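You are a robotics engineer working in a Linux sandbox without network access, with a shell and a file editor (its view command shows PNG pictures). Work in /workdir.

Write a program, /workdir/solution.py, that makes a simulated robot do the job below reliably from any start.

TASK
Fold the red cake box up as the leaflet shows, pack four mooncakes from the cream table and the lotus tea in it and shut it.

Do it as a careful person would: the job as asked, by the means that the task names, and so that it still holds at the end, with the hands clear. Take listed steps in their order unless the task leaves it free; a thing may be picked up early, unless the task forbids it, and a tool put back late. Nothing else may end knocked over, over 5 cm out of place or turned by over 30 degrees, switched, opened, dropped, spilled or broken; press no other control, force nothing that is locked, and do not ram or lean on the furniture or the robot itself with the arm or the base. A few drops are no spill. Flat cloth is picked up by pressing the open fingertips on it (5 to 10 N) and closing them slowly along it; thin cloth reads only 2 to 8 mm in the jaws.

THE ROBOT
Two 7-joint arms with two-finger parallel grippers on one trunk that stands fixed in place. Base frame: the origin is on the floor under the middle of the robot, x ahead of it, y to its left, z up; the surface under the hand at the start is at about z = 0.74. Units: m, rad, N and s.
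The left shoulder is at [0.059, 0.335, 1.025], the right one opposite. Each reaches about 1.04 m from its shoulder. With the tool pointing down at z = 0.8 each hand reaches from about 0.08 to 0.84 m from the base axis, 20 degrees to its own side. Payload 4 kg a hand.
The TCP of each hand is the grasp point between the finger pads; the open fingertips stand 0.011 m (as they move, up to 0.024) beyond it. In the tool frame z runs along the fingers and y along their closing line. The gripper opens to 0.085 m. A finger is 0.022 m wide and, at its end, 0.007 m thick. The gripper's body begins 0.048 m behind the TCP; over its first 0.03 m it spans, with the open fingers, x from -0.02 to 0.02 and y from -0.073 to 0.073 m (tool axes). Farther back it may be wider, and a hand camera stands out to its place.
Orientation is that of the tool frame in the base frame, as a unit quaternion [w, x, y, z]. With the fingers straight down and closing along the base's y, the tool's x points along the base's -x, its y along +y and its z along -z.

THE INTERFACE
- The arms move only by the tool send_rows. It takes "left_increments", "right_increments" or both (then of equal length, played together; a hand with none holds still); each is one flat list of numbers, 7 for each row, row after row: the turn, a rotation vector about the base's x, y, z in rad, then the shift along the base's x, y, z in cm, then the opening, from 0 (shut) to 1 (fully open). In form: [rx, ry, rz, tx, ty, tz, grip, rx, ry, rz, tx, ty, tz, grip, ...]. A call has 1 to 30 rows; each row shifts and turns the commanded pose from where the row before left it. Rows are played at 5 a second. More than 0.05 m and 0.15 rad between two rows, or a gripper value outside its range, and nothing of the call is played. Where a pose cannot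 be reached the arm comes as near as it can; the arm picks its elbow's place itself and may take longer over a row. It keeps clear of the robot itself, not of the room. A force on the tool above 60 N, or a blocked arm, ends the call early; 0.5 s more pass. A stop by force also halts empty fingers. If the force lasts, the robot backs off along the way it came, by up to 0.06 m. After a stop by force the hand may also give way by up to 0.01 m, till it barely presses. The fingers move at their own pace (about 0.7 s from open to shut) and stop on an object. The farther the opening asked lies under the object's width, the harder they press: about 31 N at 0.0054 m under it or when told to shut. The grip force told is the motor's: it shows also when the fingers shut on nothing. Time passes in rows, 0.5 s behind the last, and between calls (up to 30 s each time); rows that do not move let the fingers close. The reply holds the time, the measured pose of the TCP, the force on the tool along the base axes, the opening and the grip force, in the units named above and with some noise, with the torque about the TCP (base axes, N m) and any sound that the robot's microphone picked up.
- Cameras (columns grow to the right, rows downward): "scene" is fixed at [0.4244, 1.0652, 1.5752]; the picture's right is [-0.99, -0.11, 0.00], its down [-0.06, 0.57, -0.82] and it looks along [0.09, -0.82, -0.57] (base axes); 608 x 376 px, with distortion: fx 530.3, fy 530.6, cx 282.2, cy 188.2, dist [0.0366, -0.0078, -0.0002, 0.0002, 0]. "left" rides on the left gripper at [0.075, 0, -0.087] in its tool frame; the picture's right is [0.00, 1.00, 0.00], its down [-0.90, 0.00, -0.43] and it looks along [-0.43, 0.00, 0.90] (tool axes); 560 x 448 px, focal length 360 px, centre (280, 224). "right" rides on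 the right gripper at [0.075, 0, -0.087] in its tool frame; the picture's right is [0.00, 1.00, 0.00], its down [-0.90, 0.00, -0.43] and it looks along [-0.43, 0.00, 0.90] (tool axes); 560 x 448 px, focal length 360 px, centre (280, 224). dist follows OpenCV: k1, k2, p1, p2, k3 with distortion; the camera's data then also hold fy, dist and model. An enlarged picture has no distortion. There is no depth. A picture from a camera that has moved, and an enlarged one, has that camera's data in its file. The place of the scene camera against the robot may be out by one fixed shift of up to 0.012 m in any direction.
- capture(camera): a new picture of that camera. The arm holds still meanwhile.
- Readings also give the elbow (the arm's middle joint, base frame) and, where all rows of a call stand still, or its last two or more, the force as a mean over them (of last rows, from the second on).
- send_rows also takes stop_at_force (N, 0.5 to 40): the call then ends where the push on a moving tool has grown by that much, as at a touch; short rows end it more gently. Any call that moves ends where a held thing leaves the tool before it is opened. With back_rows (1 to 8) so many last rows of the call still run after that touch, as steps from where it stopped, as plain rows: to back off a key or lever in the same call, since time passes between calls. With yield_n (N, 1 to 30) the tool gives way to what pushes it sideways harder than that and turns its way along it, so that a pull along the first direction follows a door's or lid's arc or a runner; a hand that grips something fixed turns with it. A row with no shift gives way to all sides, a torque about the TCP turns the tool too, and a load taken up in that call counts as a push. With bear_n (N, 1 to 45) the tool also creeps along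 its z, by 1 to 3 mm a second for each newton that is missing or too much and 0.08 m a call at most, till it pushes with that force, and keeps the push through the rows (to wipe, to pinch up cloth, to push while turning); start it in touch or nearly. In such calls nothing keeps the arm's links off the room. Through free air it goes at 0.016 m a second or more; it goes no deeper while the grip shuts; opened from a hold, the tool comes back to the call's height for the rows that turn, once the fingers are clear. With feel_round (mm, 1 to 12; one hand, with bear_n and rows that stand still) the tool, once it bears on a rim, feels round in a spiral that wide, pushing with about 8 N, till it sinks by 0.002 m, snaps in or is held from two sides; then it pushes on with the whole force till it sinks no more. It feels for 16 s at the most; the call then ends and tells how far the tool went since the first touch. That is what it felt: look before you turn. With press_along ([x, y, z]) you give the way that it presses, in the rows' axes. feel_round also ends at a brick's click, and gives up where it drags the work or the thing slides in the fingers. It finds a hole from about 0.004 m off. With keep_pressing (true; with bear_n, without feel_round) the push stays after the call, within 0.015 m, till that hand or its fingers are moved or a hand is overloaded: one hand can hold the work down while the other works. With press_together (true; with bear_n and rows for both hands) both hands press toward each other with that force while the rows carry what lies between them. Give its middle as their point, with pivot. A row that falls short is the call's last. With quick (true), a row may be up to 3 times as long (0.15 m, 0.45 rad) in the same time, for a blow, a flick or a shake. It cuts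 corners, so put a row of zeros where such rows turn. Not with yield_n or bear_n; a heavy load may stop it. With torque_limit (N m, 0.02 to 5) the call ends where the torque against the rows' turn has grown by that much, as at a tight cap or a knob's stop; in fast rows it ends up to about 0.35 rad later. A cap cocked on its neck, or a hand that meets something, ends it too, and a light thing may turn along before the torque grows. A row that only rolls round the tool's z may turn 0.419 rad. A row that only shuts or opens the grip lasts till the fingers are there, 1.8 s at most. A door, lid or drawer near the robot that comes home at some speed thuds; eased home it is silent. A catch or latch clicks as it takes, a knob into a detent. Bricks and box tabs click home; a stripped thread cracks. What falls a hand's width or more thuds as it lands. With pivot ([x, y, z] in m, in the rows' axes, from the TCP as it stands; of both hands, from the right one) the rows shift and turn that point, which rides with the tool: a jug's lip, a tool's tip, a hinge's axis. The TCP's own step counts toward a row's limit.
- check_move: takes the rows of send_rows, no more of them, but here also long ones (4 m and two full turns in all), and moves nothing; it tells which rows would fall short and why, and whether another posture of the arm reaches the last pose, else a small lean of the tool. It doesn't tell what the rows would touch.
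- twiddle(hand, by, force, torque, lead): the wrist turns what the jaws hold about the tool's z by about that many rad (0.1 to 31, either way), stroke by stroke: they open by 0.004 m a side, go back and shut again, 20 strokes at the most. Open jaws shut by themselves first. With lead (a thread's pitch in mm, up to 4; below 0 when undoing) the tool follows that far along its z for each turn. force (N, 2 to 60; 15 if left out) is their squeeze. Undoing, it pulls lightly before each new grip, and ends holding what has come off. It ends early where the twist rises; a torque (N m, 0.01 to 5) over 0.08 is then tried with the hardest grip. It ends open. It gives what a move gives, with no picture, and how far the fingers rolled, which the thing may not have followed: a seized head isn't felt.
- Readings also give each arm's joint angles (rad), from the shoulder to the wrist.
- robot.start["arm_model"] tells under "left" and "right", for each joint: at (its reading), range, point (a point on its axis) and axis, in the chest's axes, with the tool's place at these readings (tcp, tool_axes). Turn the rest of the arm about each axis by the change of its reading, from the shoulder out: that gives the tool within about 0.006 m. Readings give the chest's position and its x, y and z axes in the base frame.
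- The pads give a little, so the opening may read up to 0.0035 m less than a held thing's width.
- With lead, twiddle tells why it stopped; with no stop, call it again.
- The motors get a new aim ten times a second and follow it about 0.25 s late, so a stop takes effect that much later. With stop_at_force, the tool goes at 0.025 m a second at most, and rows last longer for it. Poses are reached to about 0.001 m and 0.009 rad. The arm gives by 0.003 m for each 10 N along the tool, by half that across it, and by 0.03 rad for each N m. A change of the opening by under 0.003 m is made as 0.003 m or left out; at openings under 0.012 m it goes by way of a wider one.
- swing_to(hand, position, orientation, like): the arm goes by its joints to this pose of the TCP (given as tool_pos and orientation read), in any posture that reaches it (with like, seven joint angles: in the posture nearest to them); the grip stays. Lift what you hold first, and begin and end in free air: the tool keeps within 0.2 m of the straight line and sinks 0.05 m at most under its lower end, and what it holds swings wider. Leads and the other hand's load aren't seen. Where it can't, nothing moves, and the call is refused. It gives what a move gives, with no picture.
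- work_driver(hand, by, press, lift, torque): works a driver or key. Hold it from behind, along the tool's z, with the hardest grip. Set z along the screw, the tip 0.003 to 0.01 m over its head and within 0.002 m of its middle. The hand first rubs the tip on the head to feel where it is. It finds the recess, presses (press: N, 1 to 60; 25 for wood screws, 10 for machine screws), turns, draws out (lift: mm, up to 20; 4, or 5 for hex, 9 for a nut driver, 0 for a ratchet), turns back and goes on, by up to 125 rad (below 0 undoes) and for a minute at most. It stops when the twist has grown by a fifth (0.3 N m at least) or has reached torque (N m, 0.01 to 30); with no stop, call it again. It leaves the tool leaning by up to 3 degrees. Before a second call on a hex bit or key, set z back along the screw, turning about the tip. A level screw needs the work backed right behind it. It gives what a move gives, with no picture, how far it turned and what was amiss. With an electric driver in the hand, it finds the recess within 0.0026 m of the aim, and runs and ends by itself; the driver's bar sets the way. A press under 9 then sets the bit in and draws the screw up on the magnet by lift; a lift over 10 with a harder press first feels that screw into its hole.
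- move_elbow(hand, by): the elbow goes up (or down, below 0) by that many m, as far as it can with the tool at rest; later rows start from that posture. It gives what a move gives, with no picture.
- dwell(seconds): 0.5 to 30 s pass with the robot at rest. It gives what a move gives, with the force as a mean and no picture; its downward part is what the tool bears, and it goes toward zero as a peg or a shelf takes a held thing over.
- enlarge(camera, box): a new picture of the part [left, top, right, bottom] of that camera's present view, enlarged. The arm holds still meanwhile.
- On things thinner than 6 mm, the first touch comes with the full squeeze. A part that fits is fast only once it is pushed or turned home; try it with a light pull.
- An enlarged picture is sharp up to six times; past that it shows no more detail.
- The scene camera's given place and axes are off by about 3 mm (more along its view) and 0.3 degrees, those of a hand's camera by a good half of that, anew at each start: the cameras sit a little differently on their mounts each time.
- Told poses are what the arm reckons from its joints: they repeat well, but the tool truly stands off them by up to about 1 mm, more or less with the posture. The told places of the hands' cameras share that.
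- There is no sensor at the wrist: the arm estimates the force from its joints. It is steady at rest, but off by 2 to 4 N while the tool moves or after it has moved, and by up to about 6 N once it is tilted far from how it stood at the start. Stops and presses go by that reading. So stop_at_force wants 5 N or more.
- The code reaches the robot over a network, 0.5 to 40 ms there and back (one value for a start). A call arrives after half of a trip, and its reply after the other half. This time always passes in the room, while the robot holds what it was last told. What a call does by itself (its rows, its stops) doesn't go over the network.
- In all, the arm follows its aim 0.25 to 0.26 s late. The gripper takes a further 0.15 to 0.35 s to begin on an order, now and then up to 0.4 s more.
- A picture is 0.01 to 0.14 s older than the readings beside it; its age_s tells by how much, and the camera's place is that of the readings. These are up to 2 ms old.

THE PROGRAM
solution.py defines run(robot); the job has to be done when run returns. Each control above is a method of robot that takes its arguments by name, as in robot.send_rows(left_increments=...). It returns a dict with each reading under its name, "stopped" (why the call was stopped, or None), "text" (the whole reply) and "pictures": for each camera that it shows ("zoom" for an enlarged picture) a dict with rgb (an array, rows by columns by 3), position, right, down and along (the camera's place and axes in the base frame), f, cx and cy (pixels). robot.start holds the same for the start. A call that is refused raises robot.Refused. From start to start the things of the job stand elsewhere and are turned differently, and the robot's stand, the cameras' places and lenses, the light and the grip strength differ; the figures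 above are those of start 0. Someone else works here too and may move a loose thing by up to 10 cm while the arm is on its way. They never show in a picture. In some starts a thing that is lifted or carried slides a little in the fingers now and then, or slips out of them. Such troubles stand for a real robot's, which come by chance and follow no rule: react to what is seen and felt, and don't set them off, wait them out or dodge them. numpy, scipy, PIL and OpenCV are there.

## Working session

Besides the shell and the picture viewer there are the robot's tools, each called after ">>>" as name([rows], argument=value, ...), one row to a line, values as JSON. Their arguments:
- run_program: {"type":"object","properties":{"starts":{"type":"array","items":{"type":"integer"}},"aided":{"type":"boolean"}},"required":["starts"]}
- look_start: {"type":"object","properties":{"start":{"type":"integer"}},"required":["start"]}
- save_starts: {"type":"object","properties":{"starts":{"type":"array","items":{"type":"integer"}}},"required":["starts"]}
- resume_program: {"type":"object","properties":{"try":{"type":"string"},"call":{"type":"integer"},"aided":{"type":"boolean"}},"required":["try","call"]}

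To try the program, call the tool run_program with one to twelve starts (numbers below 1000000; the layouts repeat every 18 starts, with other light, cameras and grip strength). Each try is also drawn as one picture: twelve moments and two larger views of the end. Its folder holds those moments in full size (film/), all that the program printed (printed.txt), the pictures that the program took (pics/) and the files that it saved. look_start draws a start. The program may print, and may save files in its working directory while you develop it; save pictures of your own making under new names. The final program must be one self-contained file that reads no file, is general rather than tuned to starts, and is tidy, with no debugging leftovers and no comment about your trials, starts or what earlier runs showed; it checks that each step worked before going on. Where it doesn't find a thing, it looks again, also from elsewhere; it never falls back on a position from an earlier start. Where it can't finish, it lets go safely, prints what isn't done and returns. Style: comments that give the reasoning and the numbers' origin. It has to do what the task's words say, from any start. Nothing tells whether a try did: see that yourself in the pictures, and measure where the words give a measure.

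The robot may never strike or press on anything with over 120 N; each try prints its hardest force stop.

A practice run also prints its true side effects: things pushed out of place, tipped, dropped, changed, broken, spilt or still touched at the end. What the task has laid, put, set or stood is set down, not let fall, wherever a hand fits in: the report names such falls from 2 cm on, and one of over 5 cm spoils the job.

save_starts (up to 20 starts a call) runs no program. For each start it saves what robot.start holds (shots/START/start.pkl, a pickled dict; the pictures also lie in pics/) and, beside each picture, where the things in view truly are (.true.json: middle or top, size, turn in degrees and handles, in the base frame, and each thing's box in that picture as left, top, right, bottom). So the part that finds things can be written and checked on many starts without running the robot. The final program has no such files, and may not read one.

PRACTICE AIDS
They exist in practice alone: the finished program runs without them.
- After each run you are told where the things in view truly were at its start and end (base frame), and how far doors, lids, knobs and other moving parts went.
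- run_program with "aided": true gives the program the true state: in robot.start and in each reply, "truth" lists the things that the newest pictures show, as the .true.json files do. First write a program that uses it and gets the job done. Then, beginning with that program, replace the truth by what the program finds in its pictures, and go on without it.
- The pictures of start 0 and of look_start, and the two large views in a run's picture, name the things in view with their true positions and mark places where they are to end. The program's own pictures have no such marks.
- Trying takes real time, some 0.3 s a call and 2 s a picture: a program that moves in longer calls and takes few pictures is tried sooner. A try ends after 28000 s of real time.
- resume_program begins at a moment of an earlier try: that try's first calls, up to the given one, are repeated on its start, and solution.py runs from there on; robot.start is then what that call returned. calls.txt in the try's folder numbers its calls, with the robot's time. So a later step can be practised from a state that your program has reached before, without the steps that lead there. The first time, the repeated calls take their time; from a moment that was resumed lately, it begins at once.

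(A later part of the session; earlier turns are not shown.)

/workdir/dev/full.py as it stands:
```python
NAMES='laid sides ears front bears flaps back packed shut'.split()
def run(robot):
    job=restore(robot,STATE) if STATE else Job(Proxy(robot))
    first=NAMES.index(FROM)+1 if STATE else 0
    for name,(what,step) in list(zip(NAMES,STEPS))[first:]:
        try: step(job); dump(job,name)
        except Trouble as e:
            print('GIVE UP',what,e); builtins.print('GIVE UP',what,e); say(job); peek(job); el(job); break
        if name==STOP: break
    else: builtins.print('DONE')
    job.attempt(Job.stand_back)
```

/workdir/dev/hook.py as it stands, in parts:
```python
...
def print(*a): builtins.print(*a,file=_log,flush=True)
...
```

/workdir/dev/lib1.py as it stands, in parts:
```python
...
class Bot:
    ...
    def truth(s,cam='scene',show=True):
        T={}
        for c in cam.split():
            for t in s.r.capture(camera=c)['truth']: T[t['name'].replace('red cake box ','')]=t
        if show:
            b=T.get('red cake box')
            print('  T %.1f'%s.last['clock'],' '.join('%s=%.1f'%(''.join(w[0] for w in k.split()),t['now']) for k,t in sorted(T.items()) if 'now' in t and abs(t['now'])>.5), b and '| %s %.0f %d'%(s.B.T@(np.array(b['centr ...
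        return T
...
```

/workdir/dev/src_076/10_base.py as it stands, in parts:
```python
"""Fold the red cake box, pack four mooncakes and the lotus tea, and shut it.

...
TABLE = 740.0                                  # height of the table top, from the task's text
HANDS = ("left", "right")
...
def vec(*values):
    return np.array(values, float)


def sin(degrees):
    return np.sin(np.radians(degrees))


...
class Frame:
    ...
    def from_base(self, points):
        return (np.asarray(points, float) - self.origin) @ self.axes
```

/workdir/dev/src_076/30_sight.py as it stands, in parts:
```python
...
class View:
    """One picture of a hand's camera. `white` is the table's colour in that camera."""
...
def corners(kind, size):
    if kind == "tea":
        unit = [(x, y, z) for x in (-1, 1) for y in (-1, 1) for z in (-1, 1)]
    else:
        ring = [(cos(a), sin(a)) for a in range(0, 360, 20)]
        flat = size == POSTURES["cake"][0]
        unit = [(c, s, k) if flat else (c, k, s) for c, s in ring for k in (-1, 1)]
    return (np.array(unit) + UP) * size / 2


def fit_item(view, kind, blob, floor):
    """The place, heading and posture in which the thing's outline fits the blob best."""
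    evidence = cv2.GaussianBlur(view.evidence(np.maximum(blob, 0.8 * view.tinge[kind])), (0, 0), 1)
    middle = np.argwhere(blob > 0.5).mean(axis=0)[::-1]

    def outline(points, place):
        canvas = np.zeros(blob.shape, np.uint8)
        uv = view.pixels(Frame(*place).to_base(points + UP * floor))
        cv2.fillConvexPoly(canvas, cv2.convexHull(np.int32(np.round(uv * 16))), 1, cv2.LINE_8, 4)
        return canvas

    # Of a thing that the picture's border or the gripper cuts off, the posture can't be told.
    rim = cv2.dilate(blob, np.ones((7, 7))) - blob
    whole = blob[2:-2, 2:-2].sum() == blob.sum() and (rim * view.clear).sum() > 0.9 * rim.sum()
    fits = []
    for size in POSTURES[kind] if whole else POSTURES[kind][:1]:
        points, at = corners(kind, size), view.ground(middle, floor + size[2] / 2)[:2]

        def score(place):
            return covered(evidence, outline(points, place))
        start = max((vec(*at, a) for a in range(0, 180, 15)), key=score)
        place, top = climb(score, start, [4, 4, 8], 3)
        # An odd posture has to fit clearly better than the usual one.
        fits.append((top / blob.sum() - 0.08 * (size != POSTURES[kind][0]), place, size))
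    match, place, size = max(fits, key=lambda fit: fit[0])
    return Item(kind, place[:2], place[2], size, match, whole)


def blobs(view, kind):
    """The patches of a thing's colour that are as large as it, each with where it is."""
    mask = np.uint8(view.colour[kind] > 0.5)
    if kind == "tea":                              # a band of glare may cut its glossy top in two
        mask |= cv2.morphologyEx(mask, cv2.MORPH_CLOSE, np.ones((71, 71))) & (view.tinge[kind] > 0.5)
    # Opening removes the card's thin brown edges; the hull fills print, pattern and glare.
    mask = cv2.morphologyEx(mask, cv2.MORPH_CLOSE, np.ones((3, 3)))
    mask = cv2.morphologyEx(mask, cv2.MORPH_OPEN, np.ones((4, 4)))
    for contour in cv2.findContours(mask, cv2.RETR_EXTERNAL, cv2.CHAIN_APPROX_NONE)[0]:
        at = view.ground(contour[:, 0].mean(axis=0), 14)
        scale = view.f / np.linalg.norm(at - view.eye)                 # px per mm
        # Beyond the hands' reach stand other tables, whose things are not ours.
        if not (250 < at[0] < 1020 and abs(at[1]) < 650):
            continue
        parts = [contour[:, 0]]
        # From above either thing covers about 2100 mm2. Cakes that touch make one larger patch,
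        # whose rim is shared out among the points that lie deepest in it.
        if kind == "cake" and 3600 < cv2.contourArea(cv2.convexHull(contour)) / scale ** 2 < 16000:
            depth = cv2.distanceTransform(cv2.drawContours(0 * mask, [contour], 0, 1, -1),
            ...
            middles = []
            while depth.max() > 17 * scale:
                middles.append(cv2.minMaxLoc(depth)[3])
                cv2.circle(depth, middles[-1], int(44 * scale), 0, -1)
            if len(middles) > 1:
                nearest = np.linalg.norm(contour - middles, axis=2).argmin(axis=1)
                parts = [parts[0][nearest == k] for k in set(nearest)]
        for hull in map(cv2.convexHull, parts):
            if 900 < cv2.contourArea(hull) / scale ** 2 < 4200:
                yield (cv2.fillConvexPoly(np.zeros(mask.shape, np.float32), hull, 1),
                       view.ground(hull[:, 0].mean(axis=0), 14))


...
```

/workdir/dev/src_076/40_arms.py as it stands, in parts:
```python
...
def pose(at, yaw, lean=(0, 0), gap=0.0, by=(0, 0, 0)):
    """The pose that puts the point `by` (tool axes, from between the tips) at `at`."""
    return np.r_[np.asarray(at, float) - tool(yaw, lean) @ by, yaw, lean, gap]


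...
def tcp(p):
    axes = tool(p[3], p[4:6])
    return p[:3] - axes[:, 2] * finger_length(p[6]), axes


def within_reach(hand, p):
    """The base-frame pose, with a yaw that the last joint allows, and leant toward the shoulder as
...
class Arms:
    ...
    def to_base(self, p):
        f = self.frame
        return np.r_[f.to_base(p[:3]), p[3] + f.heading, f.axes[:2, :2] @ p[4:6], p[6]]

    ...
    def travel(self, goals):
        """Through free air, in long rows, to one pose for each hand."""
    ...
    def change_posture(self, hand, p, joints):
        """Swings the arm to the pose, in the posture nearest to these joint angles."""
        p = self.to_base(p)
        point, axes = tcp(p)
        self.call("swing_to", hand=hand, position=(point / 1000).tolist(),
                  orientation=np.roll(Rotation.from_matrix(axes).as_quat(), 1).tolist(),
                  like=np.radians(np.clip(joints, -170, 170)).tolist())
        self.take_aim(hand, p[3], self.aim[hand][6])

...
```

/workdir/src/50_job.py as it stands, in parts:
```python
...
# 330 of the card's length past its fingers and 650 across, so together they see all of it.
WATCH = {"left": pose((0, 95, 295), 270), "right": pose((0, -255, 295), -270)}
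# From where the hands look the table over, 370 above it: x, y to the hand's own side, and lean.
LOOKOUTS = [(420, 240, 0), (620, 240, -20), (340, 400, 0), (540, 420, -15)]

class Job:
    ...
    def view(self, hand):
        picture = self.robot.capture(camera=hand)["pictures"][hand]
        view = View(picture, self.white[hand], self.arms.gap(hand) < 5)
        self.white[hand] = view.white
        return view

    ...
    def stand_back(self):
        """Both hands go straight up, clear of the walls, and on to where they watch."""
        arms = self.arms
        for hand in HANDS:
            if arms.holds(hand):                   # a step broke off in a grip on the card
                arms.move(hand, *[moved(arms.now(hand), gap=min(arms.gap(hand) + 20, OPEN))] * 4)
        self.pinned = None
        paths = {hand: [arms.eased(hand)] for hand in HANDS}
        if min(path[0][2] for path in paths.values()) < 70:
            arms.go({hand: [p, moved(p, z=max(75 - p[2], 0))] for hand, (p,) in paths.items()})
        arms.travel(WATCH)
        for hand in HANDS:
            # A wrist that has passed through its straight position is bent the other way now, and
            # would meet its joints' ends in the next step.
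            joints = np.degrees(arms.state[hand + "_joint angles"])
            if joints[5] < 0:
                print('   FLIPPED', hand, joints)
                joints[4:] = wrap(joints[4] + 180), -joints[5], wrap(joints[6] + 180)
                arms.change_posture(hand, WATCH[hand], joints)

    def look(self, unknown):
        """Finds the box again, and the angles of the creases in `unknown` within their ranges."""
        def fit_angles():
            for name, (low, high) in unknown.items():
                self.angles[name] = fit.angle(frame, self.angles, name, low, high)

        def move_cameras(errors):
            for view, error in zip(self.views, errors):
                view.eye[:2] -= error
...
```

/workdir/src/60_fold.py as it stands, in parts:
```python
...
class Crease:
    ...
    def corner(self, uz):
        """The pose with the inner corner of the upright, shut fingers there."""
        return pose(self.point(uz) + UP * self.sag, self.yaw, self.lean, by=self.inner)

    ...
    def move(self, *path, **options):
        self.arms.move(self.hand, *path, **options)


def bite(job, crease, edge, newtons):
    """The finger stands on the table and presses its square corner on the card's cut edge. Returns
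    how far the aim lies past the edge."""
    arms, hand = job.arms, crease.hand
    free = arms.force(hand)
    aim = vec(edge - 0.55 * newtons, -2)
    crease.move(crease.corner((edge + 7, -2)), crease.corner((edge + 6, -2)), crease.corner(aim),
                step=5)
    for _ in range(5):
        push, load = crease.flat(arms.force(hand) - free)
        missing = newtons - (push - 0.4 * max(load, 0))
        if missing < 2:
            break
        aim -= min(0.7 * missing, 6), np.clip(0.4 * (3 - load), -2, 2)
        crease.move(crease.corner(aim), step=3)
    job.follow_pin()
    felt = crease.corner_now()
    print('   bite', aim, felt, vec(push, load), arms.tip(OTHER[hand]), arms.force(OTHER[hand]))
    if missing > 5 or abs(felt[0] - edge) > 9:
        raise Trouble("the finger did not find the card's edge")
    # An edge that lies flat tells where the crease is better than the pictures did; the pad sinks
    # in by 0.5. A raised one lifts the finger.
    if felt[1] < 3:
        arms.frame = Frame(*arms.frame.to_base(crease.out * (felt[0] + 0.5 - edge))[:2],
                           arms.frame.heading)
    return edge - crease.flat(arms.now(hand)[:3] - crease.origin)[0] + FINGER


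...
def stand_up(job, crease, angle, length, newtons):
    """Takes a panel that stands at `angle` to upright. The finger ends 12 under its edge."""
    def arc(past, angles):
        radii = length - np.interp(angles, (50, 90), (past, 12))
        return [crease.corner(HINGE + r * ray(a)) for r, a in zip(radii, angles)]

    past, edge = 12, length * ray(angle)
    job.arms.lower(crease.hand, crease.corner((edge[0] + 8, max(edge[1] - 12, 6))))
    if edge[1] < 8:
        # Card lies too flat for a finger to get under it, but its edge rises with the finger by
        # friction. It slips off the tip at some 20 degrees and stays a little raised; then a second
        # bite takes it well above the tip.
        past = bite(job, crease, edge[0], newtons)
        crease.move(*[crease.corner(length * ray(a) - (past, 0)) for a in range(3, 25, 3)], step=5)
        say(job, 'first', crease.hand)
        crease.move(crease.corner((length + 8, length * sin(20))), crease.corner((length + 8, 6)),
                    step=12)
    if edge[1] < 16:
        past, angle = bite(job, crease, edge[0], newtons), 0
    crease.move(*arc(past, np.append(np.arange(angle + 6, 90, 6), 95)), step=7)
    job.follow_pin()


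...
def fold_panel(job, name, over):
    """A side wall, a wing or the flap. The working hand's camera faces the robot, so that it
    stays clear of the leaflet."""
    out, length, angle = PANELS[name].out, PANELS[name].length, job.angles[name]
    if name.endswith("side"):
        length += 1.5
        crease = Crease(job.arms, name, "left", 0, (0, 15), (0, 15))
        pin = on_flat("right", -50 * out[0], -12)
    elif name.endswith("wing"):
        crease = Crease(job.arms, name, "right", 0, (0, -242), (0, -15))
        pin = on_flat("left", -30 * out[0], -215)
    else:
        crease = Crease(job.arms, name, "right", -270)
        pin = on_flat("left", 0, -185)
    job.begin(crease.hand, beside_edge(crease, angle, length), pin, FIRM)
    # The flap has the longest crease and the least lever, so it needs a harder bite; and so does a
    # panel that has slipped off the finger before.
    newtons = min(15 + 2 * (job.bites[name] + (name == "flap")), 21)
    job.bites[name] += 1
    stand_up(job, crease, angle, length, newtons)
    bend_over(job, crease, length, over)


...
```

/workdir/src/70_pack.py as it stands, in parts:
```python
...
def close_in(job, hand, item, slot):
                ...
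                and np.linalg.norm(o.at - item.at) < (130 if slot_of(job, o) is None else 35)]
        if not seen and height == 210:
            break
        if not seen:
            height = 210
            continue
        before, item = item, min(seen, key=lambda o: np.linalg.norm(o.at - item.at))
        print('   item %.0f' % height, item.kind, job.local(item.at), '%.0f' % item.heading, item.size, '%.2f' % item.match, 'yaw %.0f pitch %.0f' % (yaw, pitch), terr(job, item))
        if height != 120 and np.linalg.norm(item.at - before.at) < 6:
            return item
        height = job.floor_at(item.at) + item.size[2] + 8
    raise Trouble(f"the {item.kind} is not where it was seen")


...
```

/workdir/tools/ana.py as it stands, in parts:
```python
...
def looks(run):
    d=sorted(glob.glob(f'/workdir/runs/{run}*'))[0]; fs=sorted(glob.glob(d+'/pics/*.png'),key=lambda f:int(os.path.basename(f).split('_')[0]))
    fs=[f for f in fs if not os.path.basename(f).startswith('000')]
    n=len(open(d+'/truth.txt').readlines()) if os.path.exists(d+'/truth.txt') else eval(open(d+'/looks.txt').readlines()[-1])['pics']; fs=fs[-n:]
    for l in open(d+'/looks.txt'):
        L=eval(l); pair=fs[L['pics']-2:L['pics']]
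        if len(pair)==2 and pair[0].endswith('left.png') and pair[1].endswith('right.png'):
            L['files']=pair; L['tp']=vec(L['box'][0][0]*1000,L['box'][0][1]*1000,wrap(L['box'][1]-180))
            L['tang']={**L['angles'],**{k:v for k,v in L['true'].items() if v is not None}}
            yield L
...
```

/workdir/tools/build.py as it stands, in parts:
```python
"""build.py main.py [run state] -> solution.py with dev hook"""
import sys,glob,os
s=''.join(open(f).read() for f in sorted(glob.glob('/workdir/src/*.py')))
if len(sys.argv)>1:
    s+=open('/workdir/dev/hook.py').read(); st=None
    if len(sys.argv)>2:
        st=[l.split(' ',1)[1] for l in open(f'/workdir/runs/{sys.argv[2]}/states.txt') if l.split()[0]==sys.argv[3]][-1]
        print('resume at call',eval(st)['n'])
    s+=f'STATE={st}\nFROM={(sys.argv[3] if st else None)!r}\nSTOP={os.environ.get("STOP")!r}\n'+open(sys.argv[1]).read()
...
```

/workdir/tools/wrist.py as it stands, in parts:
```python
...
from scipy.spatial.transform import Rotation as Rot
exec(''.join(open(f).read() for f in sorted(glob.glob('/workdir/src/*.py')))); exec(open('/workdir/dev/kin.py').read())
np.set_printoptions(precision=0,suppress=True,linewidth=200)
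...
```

```bash
cd /workdir && python3 - <<'E'
def sub(f,a,b):
    s=open(f).read(); assert s.count(a)==1,(f,a,s.count(a)); open(f,'w').write(s.replace(a,b))
J='src/50_job.py'
s=open(J).read()
a=s.index('        arms.travel(WATCH)\n'); b=s.index('    def look(')
s=s[:a]+'''        # An arm that does not get there has wound itself up against a joint's end. One whose wrist
        # has passed through its straight position would do so in the next step.
        try:
            arms.travel(WATCH)
            wound = [hand for hand in HANDS if arms.state[hand + "_joint angles"][5] < 0]
        except Trouble:
            wound = HANDS
        for hand in wound:
            print('   WOUND', hand)
            arms.change_posture(hand, WATCH[hand], WATCH_JOINTS)

'''+s[b:]
open(J,'w').write(s)
sub(J,'''WATCH = {"left": pose((0, 95, 295), 270), "right": pose((0, -255, 295), -270)}
''','''WATCH = {"left": pose((0, 95, 295), 270), "right": pose((0, -255, 295), -270)}
WATCH_JOINTS = (42, 35, 50, 72, -25, 90, -90)
''')
A='src/40_arms.py'
sub(A,'''        p = self.to_base(p)
        point, axes = tcp(p)''','''        p = within_reach(hand, self.to_base(p))
        point, axes = tcp(p)''')
sub(A,"like=np.radians(np.clip(joints, -170, 170)).tolist())","like=np.radians(joints).tolist())")
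F='src/60_fold.py'
sub(F,'''    aim = vec(edge - 0.55 * newtons, -2)
''','''    # Pushing toward the robot, the arm gives upward by some 4 as well.
    aim = vec(edge - 0.55 * newtons, -2 - 3.5 * (crease.out[0] > 0))
''')
sub(F,"crease.corner((edge[0] + 8, max(edge[1] - 12, 6))))","crease.corner((edge[0] + 8, 6)))")
sub(F,'''        past, angle = bite(job, crease, edge[0], newtons), 0
    crease.move(*arc(past, np.append(np.arange(angle + 6, 90, 6), 95)), step=7)''','''        past = bite(job, crease, edge[0], newtons)
    crease.move(*arc(past, np.append(np.arange(6, 90, 6), 95)), step=7)''')
sub(F,'''min(15 + 2 * (job.bites[name] + (name == "flap")), 21)''','''min(15 + 2 * (name == "flap") + 3 * job.bites[name], 20)''')
E
cat > /tmp/t2.py <<'E'
import sys,json,glob,re
import numpy as np, cv2
from PIL import Image
src=''.join(open(f).read() for f in sorted(glob.glob('/workdir/src/*.py')))
A={};exec(src,A)
B={};exec(src.replace("cv2.morphologyEx(mask, cv2.MORPH_CLOSE, np.ones((71, 71)))","cv2.dilate(mask, np.ones((71, 71)))"),B)
def load(p):
    d=json.load(open(p[:-4]+'.json')); d['rgb']=np.array(Image.open(p).convert('RGB')); return d
def one(d):
    out=[]
    try: st=[eval(l.split(' ',1)[1]) for l in open(d+'/states.txt')][-1]; T=[eval(l) for l in open(d+'/truth.txt')]
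    except: return out
    P=sorted([p for p in glob.glob(d+'/pics/*.png') if not p.split('/')[-1].startswith('000')],key=lambda p:int(p.split('/')[-1].split('_')[0]))
    if len(P)!=len(T): print(d,len(P),len(T)); return out
    for p,(n,cam,ts) in zip(P,T):
        if cam=='scene': continue
        t=[t for t in ts if t['name']=='lotus tea']
        if not t: continue
        c=np.array(t[0]['centre'])*1000; pic=load(p); r=[]
        for M in(A,B):
            v=M['View'](pic,np.array(st['white'][cam]),False)
            it=[M['fit_item'](v,'tea',b,3*(c[2]>755.5)) for b,at in M['blobs'](v,'tea')]; it=[i for i in it if i.match>.4 and np.linalg.norm(i.at-c[:2])<40]
            r.append((np.linalg.norm(it[0].at-c[:2]),abs((it[0].heading-t[0]['yaw']+90)%180-90),it[0].whole,it[0].size==(50,40,28)) if it else None)
        out.append((p[14:],v.eye[2]-740,r))
    return out
from multiprocessing import Pool
with Pool(4) as p: R=sum(p.map(one,sorted(glob.glob('/workdir/runs/076_*')+glob.glob('/workdir/runs/070_*'))),[])
for k in(0,1):
    E=np.array([r[2][k] for r in R if r[2][k] and r[2][k][2]],float); print(k,len(R),sum(r[2][k] is not None for r in R),len(E),np.percentile(E[:,:2],[50,90,99,100],axis=0).T.round(1).tolist(),E[:,3].mean())
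for r in R:
    if (r[2][0] is None)!=(r[2][1] is None): print(r[0],round(r[1]),[x and np.round(np.array(x,float),1).tolist() for x in r[2]])
E
nproc; time python3 /tmp/t2.py | cut -c1-200 | tail -40
```

```text
2
070_start5/pics/010_right.png 407 [[2.7, 1.0, 1.0, 1.0], None]
070_start5/pics/419_right.png 407 [None, [5.5, 0.0, 0.0, 1.0]]
076_start0/pics/002_left.png 481 [[3.5, 5.0, 1.0, 1.0], None]
076_start14/pics/243_right.png 406 [None, [8.8, 90.0, 0.0, 1.0]]
076_start14/pics/339_right.png 407 [None, [10.2, 86.0, 0.0, 1.0]]
076_start16/pics/010_right.png 407 [[1.2, 0.0, 1.0, 1.0], None]
076_start5/pics/010_right.png 407 [[2.6, 1.0, 1.0, 1.0], None]
076_start7/pics/414_right.png 196 [[12.6, 87.0, 0.0, 1.0], None]
076_start8/pics/399_right.png 138 [None, [1.3, 0.0, 0.0, 1.0]]
076_start8/pics/403_right.png 138 [None, [0.6, 1.0, 1.0, 1.0]]
076_start8/pics/407_right.png 139 [None, [8.5, 58.0, 0.0, 1.0]]
076_start8/pics/420_right.png 138 [None, [1.2, 0.0, 1.0, 1.0]]
076_start8/pics/425_right.png 138 [None, [0.9, 0.0, 1.0, 1.0]]
076_start8/pics/429_right.png 139 [None, [1.0, 1.0, 1.0, 1.0]]
076_start8/pics/433_right.png 139 [None, [1.1, 0.0, 1.0, 1.0]]
076_start8/pics/442_right.png 139 [None, [0.9, 0.0, 0.0, 1.0]]
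076_start8/pics/446_right.png 139 [None, [1.0, 0.0, 0.0, 1.0]]
076_start8/pics/450_right.png 139 [None, [1.0, 0.0, 0.0, 1.0]]
076_start8/pics/454_right.png 138 [None, [0.9, 0.0, 0.0, 1.0]]
076_start8/pics/464_right.png 139 [None, [1.0, 0.0, 0.0, 1.0]]
076_start8/pics/468_right.png 138 [None, [1.1, 0.0, 0.0, 1.0]]
076_start8/pics/472_right.png 139 [None, [1.3, 0.0, 0.0, 1.0]]
076_start8/pics/476_right.png 139 [None, [0.9, 0.0, 0.0, 1.0]]
076_start8/pics/485_right.png 139 [None, [1.0, 0.0, 0.0, 1.0]]
076_start8/pics/489_right.png 138 [None, [1.2, 0.0, 0.0, 1.0]]
076_start8/pics/493_right.png 139 [None, [0.9, 0.0, 1.0, 1.0]]
076_start8/pics/498_right.png 139 [None, [0.9, 0.0, 0.0, 1.0]]
076_start8/pics/507_right.png 139 [None, [1.0, 0.0, 0.0, 1.0]]
076_start8/pics/511_right.png 138 [None, [0.7, 0.0, 0.0, 1.0]]
076_start8/pics/515_right.png 138 [None, [1.0, 0.0, 0.0, 1.0]]
076_start8/pics/519_right.png 138 [None, [1.4, 0.0, 1.0, 1.0]]
076_start8/pics/528_right.png 138 [None, [1.4, 0.0, 0.0, 1.0]]
076_start8/pics/532_right.png 138 [None, [5.8, 67.0, 0.0, 1.0]]
076_start8/pics/537_right.png 138 [None, [0.8, 0.0, 0.0, 1.0]]
076_start8/pics/541_right.png 138 [None, [0.5, 0.0, 0.0, 1.0]]
076_start8/pics/550_right.png 138 [None, [5.4, 65.0, 1.0, 1.0]]
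076_start8/pics/554_right.png 138 [None, [0.8, 0.0, 0.0, 1.0]]
076_start8/pics/558_right.png 139 [None, [0.6, 0.0, 0.0, 1.0]]
076_start8/pics/562_right.png 138 [None, [1.0, 0.0, 0.0, 1.0]]
076_start9/pics/379_right.png 482 [None, [11.8, 2.0, 0.0, 1.0]]
real	0m37.387s
user	1m0.966s
sys	0m3.698s
```

```bash
cd /workdir && python3 - <<'E'
def sub(f,a,b):
    s=open(f).read(); assert s.count(a)==1,(f,a,s.count(a)); open(f,'w').write(s.replace(a,b))
sub('src/30_sight.py','''    if kind == "tea":                              # a band of glare may cut its glossy top in two
        mask |= cv2.morphologyEx(mask, cv2.MORPH_CLOSE, np.ones((71, 71))) & (view.tinge[kind] > 0.5)
''','''    if kind == "tea":
        # Glare may wash out much of its glossy top, so a mere tinge counts within 15 of its colour.
        span = int(30 * view.f / (view.eye[2] - TABLE))
        mask |= cv2.dilate(mask, np.ones((span, span))) & (view.tinge[kind] > 0.5)
''')
sub('src/70_pack.py','''        if height != 120 and np.linalg.norm(item.at - before.at) < 6:
''','''        turned = item.kind == "tea" and abs(sin(item.heading - before.heading)) > sin(15)
        if height != 120 and np.linalg.norm(item.at - before.at) < 6 and not turned:
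''')
s=open('/tmp/t2.py').read()
s=s.replace('A={};exec(src,A)','A={};exec("".join(open(f).read() for f in sorted(glob.glob("/workdir/dev/src_076/*.py"))),A)')
open('/tmp/t2.py','w').write(s)
E
python3 /tmp/t2.py | grep -v "076_start8/pics/[45]" | cut -c1-200 | tail -30
```

```text
0 1476 663 419 [[2.1, 3.1, 5.1, 16.8], [1.0, 3.0, 6.0, 46.0]] 0.9976133651551312
1 1476 698 431 [[2.1, 3.4, 5.2, 12.0], [1.0, 2.0, 4.7, 76.0]] 1.0
070_start10/pics/290_right.png 407 [None, [1.2, 4.0, 0.0, 1.0]]
070_start10/pics/443_right.png 407 [None, [1.2, 4.0, 0.0, 1.0]]
070_start10/pics/506_right.png 408 [None, [1.6, 4.0, 0.0, 1.0]]
070_start10/pics/549_right.png 409 [None, [2.5, 6.0, 0.0, 1.0]]
070_start14/pics/279_right.png 407 [None, [8.5, 88.0, 0.0, 1.0]]
070_start14/pics/338_right.png 406 [None, [8.6, 88.0, 0.0, 1.0]]
070_start14/pics/353_right.png 406 [None, [9.0, 88.0, 0.0, 1.0]]
070_start17/pics/002_left.png 482 [[7.1, 2.0, 1.0, 1.0], None]
070_start17/pics/010_right.png 407 [[2.6, 2.0, 1.0, 1.0], None]
070_start17/pics/102_left.png 408 [None, [8.4, 86.0, 0.0, 1.0]]
070_start3/pics/010_right.png 407 [[1.1, 0.0, 0.0, 1.0], None]
070_start5/pics/010_right.png 407 [[2.7, 1.0, 1.0, 1.0], None]
070_start5/pics/419_right.png 407 [None, [5.5, 0.0, 0.0, 1.0]]
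076_start0/pics/002_left.png 481 [[3.5, 5.0, 1.0, 1.0], None]
076_start14/pics/243_right.png 406 [None, [8.8, 90.0, 0.0, 1.0]]
076_start14/pics/339_right.png 407 [None, [10.2, 86.0, 0.0, 1.0]]
076_start16/pics/010_right.png 407 [[1.2, 0.0, 1.0, 1.0], None]
076_start5/pics/010_right.png 407 [[2.6, 1.0, 1.0, 1.0], None]
076_start7/pics/414_right.png 196 [[12.6, 87.0, 0.0, 1.0], None]
076_start8/pics/399_right.png 138 [None, [1.3, 0.0, 0.0, 1.0]]
076_start9/pics/379_right.png 482 [None, [11.8, 2.0, 0.0, 1.0]]
```

```bash
cd /workdir && cat > /tmp/t1.py <<'E'
import sys,json,glob
import numpy as np, cv2
from PIL import Image
exec(''.join(open(f).read() for f in sorted(glob.glob('/workdir/src/*.py'))))
def load(p):
    d=json.load(open(p[:-4]+'.json')); d['rgb']=np.array(Image.open(p).convert('RGB')); return d
rows=[]
for r,p in (('076_start5','010_right'),('076_start0','002_left')):
    st=[eval(l.split(' ',1)[1]) for l in open(f'/workdir/runs/{r}/states.txt')][-1]
    pic=load(f'/workdir/runs/{r}/pics/{p}.png'); v=View(pic,np.array(st['white'][p[4:]]),False)
    m=np.dstack([v.tinge['tea'],v.colour['tea'],0*v.grey])*255
    rows.append(np.hstack([pic['rgb'][...,::-1],m]))
cv2.imwrite('/workdir/view/m.png',np.uint8(np.vstack(rows)))
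E
python3 /tmp/t1.py
```

```text
(no output)
```

View /workdir/view/m.png

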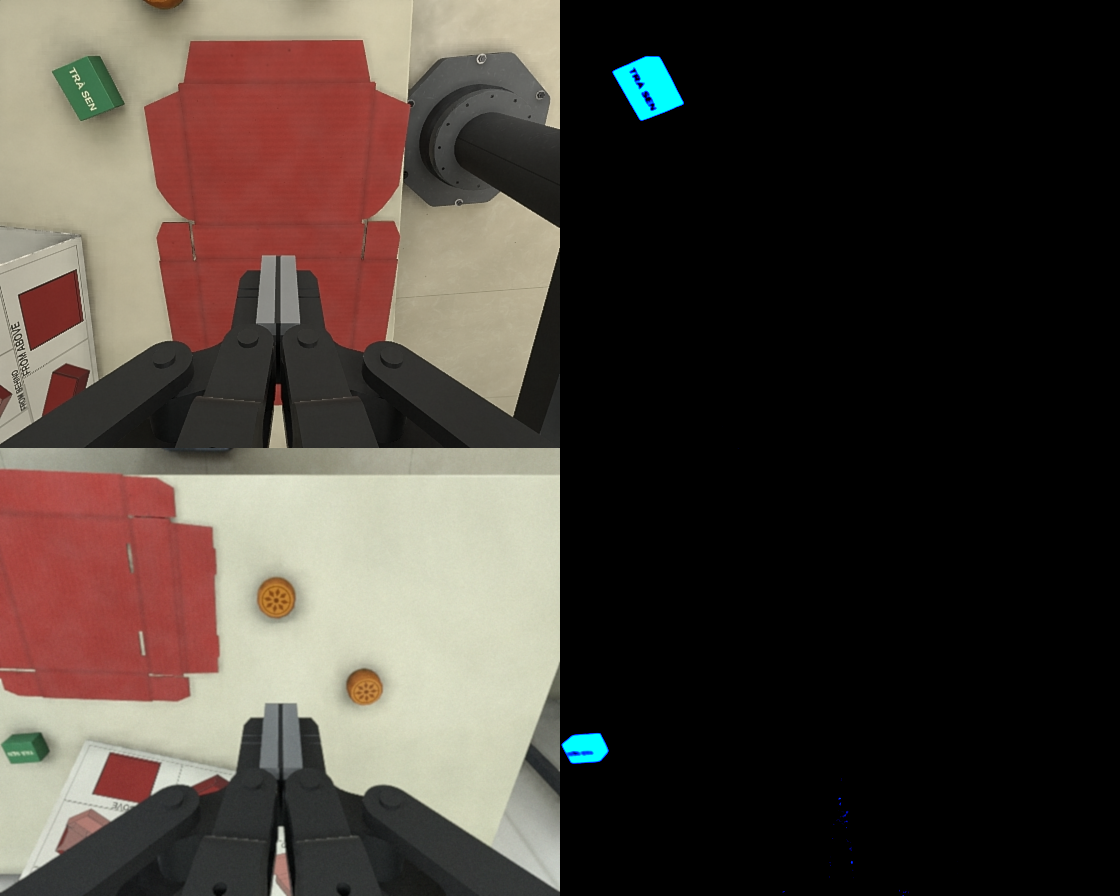

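```bash
cd /workdir && python3 - <<'E'
def sub(f,a,b):
    s=open(f).read(); assert s.count(a)==1,(f,a,s.count(a)); open(f,'w').write(s.replace(a,b))
sub('src/30_sight.py','''scale = view.f / np.linalg.norm(at - view.eye)                 # px per mm''','''scale = view.f / max((at - view.eye) @ view.axes[2], 20)       # px per mm''')
E
cat > /tmp/t3.py <<'E'
import sys,json,glob,re
import numpy as np, cv2
from PIL import Image
B={};exec(''.join(open(f).read() for f in sorted(glob.glob('/workdir/src/*.py'))),B)
A={};exec("".join(open(f).read() for f in sorted(glob.glob("/workdir/dev/src_076/*.py"))),A)
def load(p):
    d=json.load(open(p[:-4]+'.json')); d['rgb']=np.array(Image.open(p).convert('RGB')); return d
def one(d):
    out=[]
    try: st=[eval(l.split(' ',1)[1]) for l in open(d+'/states.txt')][-1]; T=[eval(l) for l in open(d+'/truth.txt')]
    except: return out
    P=sorted([p for p in glob.glob(d+'/pics/*.png') if not p.split('/')[-1].startswith('000')],key=lambda p:int(p.split('/')[-1].split('_')[0]))
    for p,(n,cam,ts) in zip(P,T):
        if cam=='scene': continue
        pic=load(p)
        for k,M in enumerate((A,B)):
            v=M['View'](pic,np.array(st['white'][cam]),False)
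            for i in M['find_items'](v):
                c=[np.linalg.norm(np.array(t['centre'][:2])*1000-i.at) for t in ts if t['name']==('mooncake' if i.kind=='cake' else 'lotus tea')]
                out.append((k,i.kind,i.whole,min(c,default=999),i.size==M['POSTURES'][i.kind][0],p[14:],i.at.round()))
    return out
from multiprocessing import Pool
with Pool(2) as p: R=sum(p.map(one,sorted(glob.glob('/workdir/runs/076_*'))),[])
for kind in('cake','tea'):
  for w in(True,False):
    for k in(0,1):
        E=np.array([r[3:5] for r in R if r[:3]==(k,kind,w)],float); print(kind,w,k,len(E),np.percentile(E[:,0],[50,90,99,100]).round(1),'far',(E[:,0]>25).sum(),'odd',(E[:,1]==0).sum())
for r in R:
    if r[0]==1 and (r[3]>25 or not r[4]): print(r)
E
time python3 /tmp/t3.py | cut -c1-200 | head -40
```

```text
cake True 0 326 [  2.2   6.6 999.  999. ] far 25 odd 13
cake True 1 326 [  2.2   6.6 999.  999. ] far 25 odd 13
cake False 0 382 [  3.   20.   29.6 999. ] far 22 odd 0
cake False 1 324 [ 2.9 20.5 29.5 31. ] far 21 odd 0
tea True 0 262 [ 2.1  3.1  5.1 16.8] far 0 odd 1
tea True 1 277 [ 2.2  3.6  6.3 12. ] far 0 odd 0
tea False 0 112 [ 4.2  9.9 16.9 19.1] far 0 odd 0
tea False 1 128 [  3.9   9.4  15.8 999. ] far 1 odd 0
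(1, 'cake', np.False_, np.float64(27.556331959547148), True, '076_start0/pics/288_right.png', array([416., -35.]))
(1, 'cake', np.False_, np.float64(28.21693789788921), True, '076_start0/pics/306_right.png', array([476.,  -8.]))
(1, 'cake', np.True_, np.float64(48.29009906606651), False, '076_start10/pics/333_right.png', array([454.,  95.]))
(1, 'cake', np.False_, np.float64(26.67737014745006), True, '076_start10/pics/333_right.png', array([475.,  97.]))
(1, 'cake', np.True_, 999, True, '076_start10/pics/461_right.png', array([565., 156.]))
(1, 'cake', np.True_, np.float64(48.12783259687987), False, '076_start12/pics/323_right.png', array([409.,  20.]))
(1, 'cake', np.False_, np.float64(29.486499727626644), True, '076_start12/pics/323_right.png', array([428.,  13.]))
(1, 'cake', np.False_, np.float64(30.22398805418536), True, '076_start12/pics/329_right.png', array([426.,  17.]))
(1, 'cake', np.False_, np.float64(28.952694033425182), True, '076_start12/pics/350_right.png', array([427.,  17.]))
(1, 'cake', np.False_, np.float64(29.499671298553675), True, '076_start12/pics/369_right.png', array([427.,  19.]))
(1, 'cake', np.False_, np.float64(31.033555846602), True, '076_start12/pics/387_right.png', array([425.,  19.]))
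(1, 'cake', np.False_, np.float64(30.31298898510258), True, '076_start12/pics/399_right.png', array([426.,  18.]))
(1, 'cake', np.False_, np.float64(28.686054951579806), True, '076_start12/pics/410_right.png', array([427.,  19.]))
(1, 'cake', np.False_, np.float64(27.662843494361795), True, '076_start12/pics/422_right.png', array([428.,  18.]))
(1, 'cake', np.False_, np.float64(28.639324802354047), True, '076_start12/pics/440_right.png', array([427.,  18.]))
(1, 'cake', np.True_, np.float64(55.9929492969772), False, '076_start12/pics/465_left.png', array([510.,   9.]))
(1, 'cake', np.True_, 999, True, '076_start12/pics/468_left.png', array([521., -66.]))
(1, 'cake', np.True_, 999, False, '076_start12/pics/468_left.png', array([515.,  -4.]))
(1, 'cake', np.True_, 999, True, '076_start12/pics/469_right.png', array([512.,  83.]))
(1, 'cake', np.False_, np.float64(25.73770425653995), True, '076_start13/pics/361_right.png', array([437.,  37.]))
(1, 'cake', np.False_, np.float64(25.514874003604657), True, '076_start13/pics/399_right.png', array([438.,  37.]))
(1, 'cake', np.True_, np.float64(62.21603886970026), False, '076_start13/pics/423_left.png', array([520.,  19.]))
(1, 'cake', np.True_, 999, True, '076_start13/pics/426_left.png', array([519., -63.]))
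(1, 'cake', np.True_, 999, False, '076_start13/pics/427_right.png', array([524.,  89.]))
(1, 'cake', np.True_, 999, True, '076_start13/pics/427_right.png', array([522.,  96.]))
(1, 'cake', np.True_, 999, True, '076_start14/pics/406_left.png', array([516., -57.]))
(1, 'cake', np.True_, 999, False, '076_start14/pics/406_left.png', array([517.,   5.]))
(1, 'cake', np.True_, 999, True, '076_start14/pics/407_right.png', array([513., 101.]))
(1, 'cake', np.True_, np.float64(52.22566742241042), False, '076_start15/pics/309_right.png', array([399., -20.]))
(1, 'cake', np.False_, np.float64(28.74131300450649), True, '076_start15/pics/309_right.png', array([422., -20.]))
(1, 'cake', np.False_, np.float64(27.969674133151507), True, '076_start15/pics/329_right.png', array([484.,   1.]))
(1, 'cake', np.True_, 999, True, '076_start15/pics/524_left.png', array([ 507., -119.]))
real	0m30.700s
user	0m48.135s
sys	0m1.788s
```

```bash
cd /workdir && sed -i 's/if 900 < cv2.contourArea(hull)/if 750 < cv2.contourArea(hull)/' src/30_sight.py && cat > /tmp/t4.py <<'E'
exec(open('/tmp/t3.py').read().split('def one')[0])
def one(d):
    out=[]
    try: st=[eval(l.split(' ',1)[1]) for l in open(d+'/states.txt') if l.startswith('back')][-1]; T=[eval(l) for l in open(d+'/truth.txt')]; K=[eval(l) for l in open(d+'/looks.txt')]
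    except: return out
    P=sorted([p for p in glob.glob(d+'/pics/*.png') if not p.split('/')[-1].startswith('000')],key=lambda p:int(p.split('/')[-1].split('_')[0]))
    for k in K:
        if k['n']<=st['n'] or k['angles']['lid']>10: continue
        p=P[k['pics']-2]; ts=T[k['pics']-2][2]+T[k['pics']-1][2]; assert p.endswith('left.png')
        fr=B['Frame'](*k['place']); ins={tuple(np.round(np.array(t['centre'])*1000)) for t in ts if t['name']!='red cake box' and np.all(np.abs(fr.from_base(np.array(t['centre'])*1000)[:2])<(106,86))}
        r=[]
        for M in (A,B):
            v=M['View'](load(p),np.array(st['white']['left']),True); I=M['find_items'](v,lambda a:3)
            r.append([round(min([np.linalg.norm(i.at-c[:2]) for i in I],default=99)) for c in ins]); 
            n=sum(np.all(np.abs(fr.from_base([*i.at,740])[:2])<(106,86)) for i in I); r[-1].append(int(n-len(ins))*100)
        out.append((p[14:],r))
    return out
from multiprocessing import Pool
with Pool(2) as p: R=sum(p.map(one,sorted(glob.glob('/workdir/runs/07[0-6]_*'))),[])
print(len(R))
for k in(0,1): print(np.percentile(sum([r[1][k][:-1] for r in R],[]),[50,90,99,100]))
for r in R:
    if max(map(abs,r[1][0]+r[1][1]))>7: print(r)
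E
python3 /tmp/t4.py | cut -c1-200|head -30;  python3 /tmp/t3.py | head -8
```

```text
137
[ 2.  4.  8. 12.]
[ 2.    4.    8.15 10.  ]
('070_start14/pics/366_left.png', [[12, 4, 2, 3, 0], [10, 4, 2, 3, 0]])
('070_start14/pics/388_left.png', [[2, 8, 3, 2, 0], [2, 9, 3, 2, 0]])
('070_start14/pics/403_left.png', [[3, 8, 3, 2, 0], [3, 9, 3, 2, 0]])
('070_start14/pics/420_left.png', [[3, 2, 3, 8, 3, 0], [3, 2, 3, 8, 3, 0]])
('076_start14/pics/377_left.png', [[3, 2, 3, 4, 9, 0], [3, 2, 3, 4, 9, 0]])
cake True 0 326 [  2.2   6.6 999.  999. ] far 25 odd 13
cake True 1 337 [  2.2  49.2 999.  999. ] far 36 odd 20
cake False 0 382 [  3.   20.   29.6 999. ] far 22 odd 0
cake False 1 354 [  2.9  20.4  29.8 999. ] far 22 odd 0
tea True 0 262 [ 2.1  3.1  5.1 16.8] far 0 odd 1
tea True 1 277 [ 2.2  3.6  6.3 12. ] far 0 odd 0
tea False 0 112 [ 4.2  9.9 16.9 19.1] far 0 odd 0
tea False 1 128 [  3.9   9.4  15.8 999. ] far 1 odd 0
```

```bash
cd /workdir && sed -i 's/if 750 < cv2.contourArea(hull)/if 900 < cv2.contourArea(hull)/' src/30_sight.py && python3 /tmp/t4.py | cut -c1-200|head -30; python3 tools/build.py dev/full.py
```

```text
137
[ 2.  4.  8. 12.]
[ 2.    4.    8.15 10.  ]
('070_start14/pics/366_left.png', [[12, 4, 2, 3, 0], [10, 4, 2, 3, 0]])
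('070_start14/pics/388_left.png', [[2, 8, 3, 2, 0], [2, 9, 3, 2, 0]])
('070_start14/pics/403_left.png', [[3, 8, 3, 2, 0], [3, 9, 3, 2, 0]])
('070_start14/pics/420_left.png', [[3, 2, 3, 8, 3, 0], [3, 2, 3, 8, 3, 0]])
('076_start14/pics/377_left.png', [[3, 2, 3, 4, 9, 0], [3, 2, 3, 4, 9, 0]])
```

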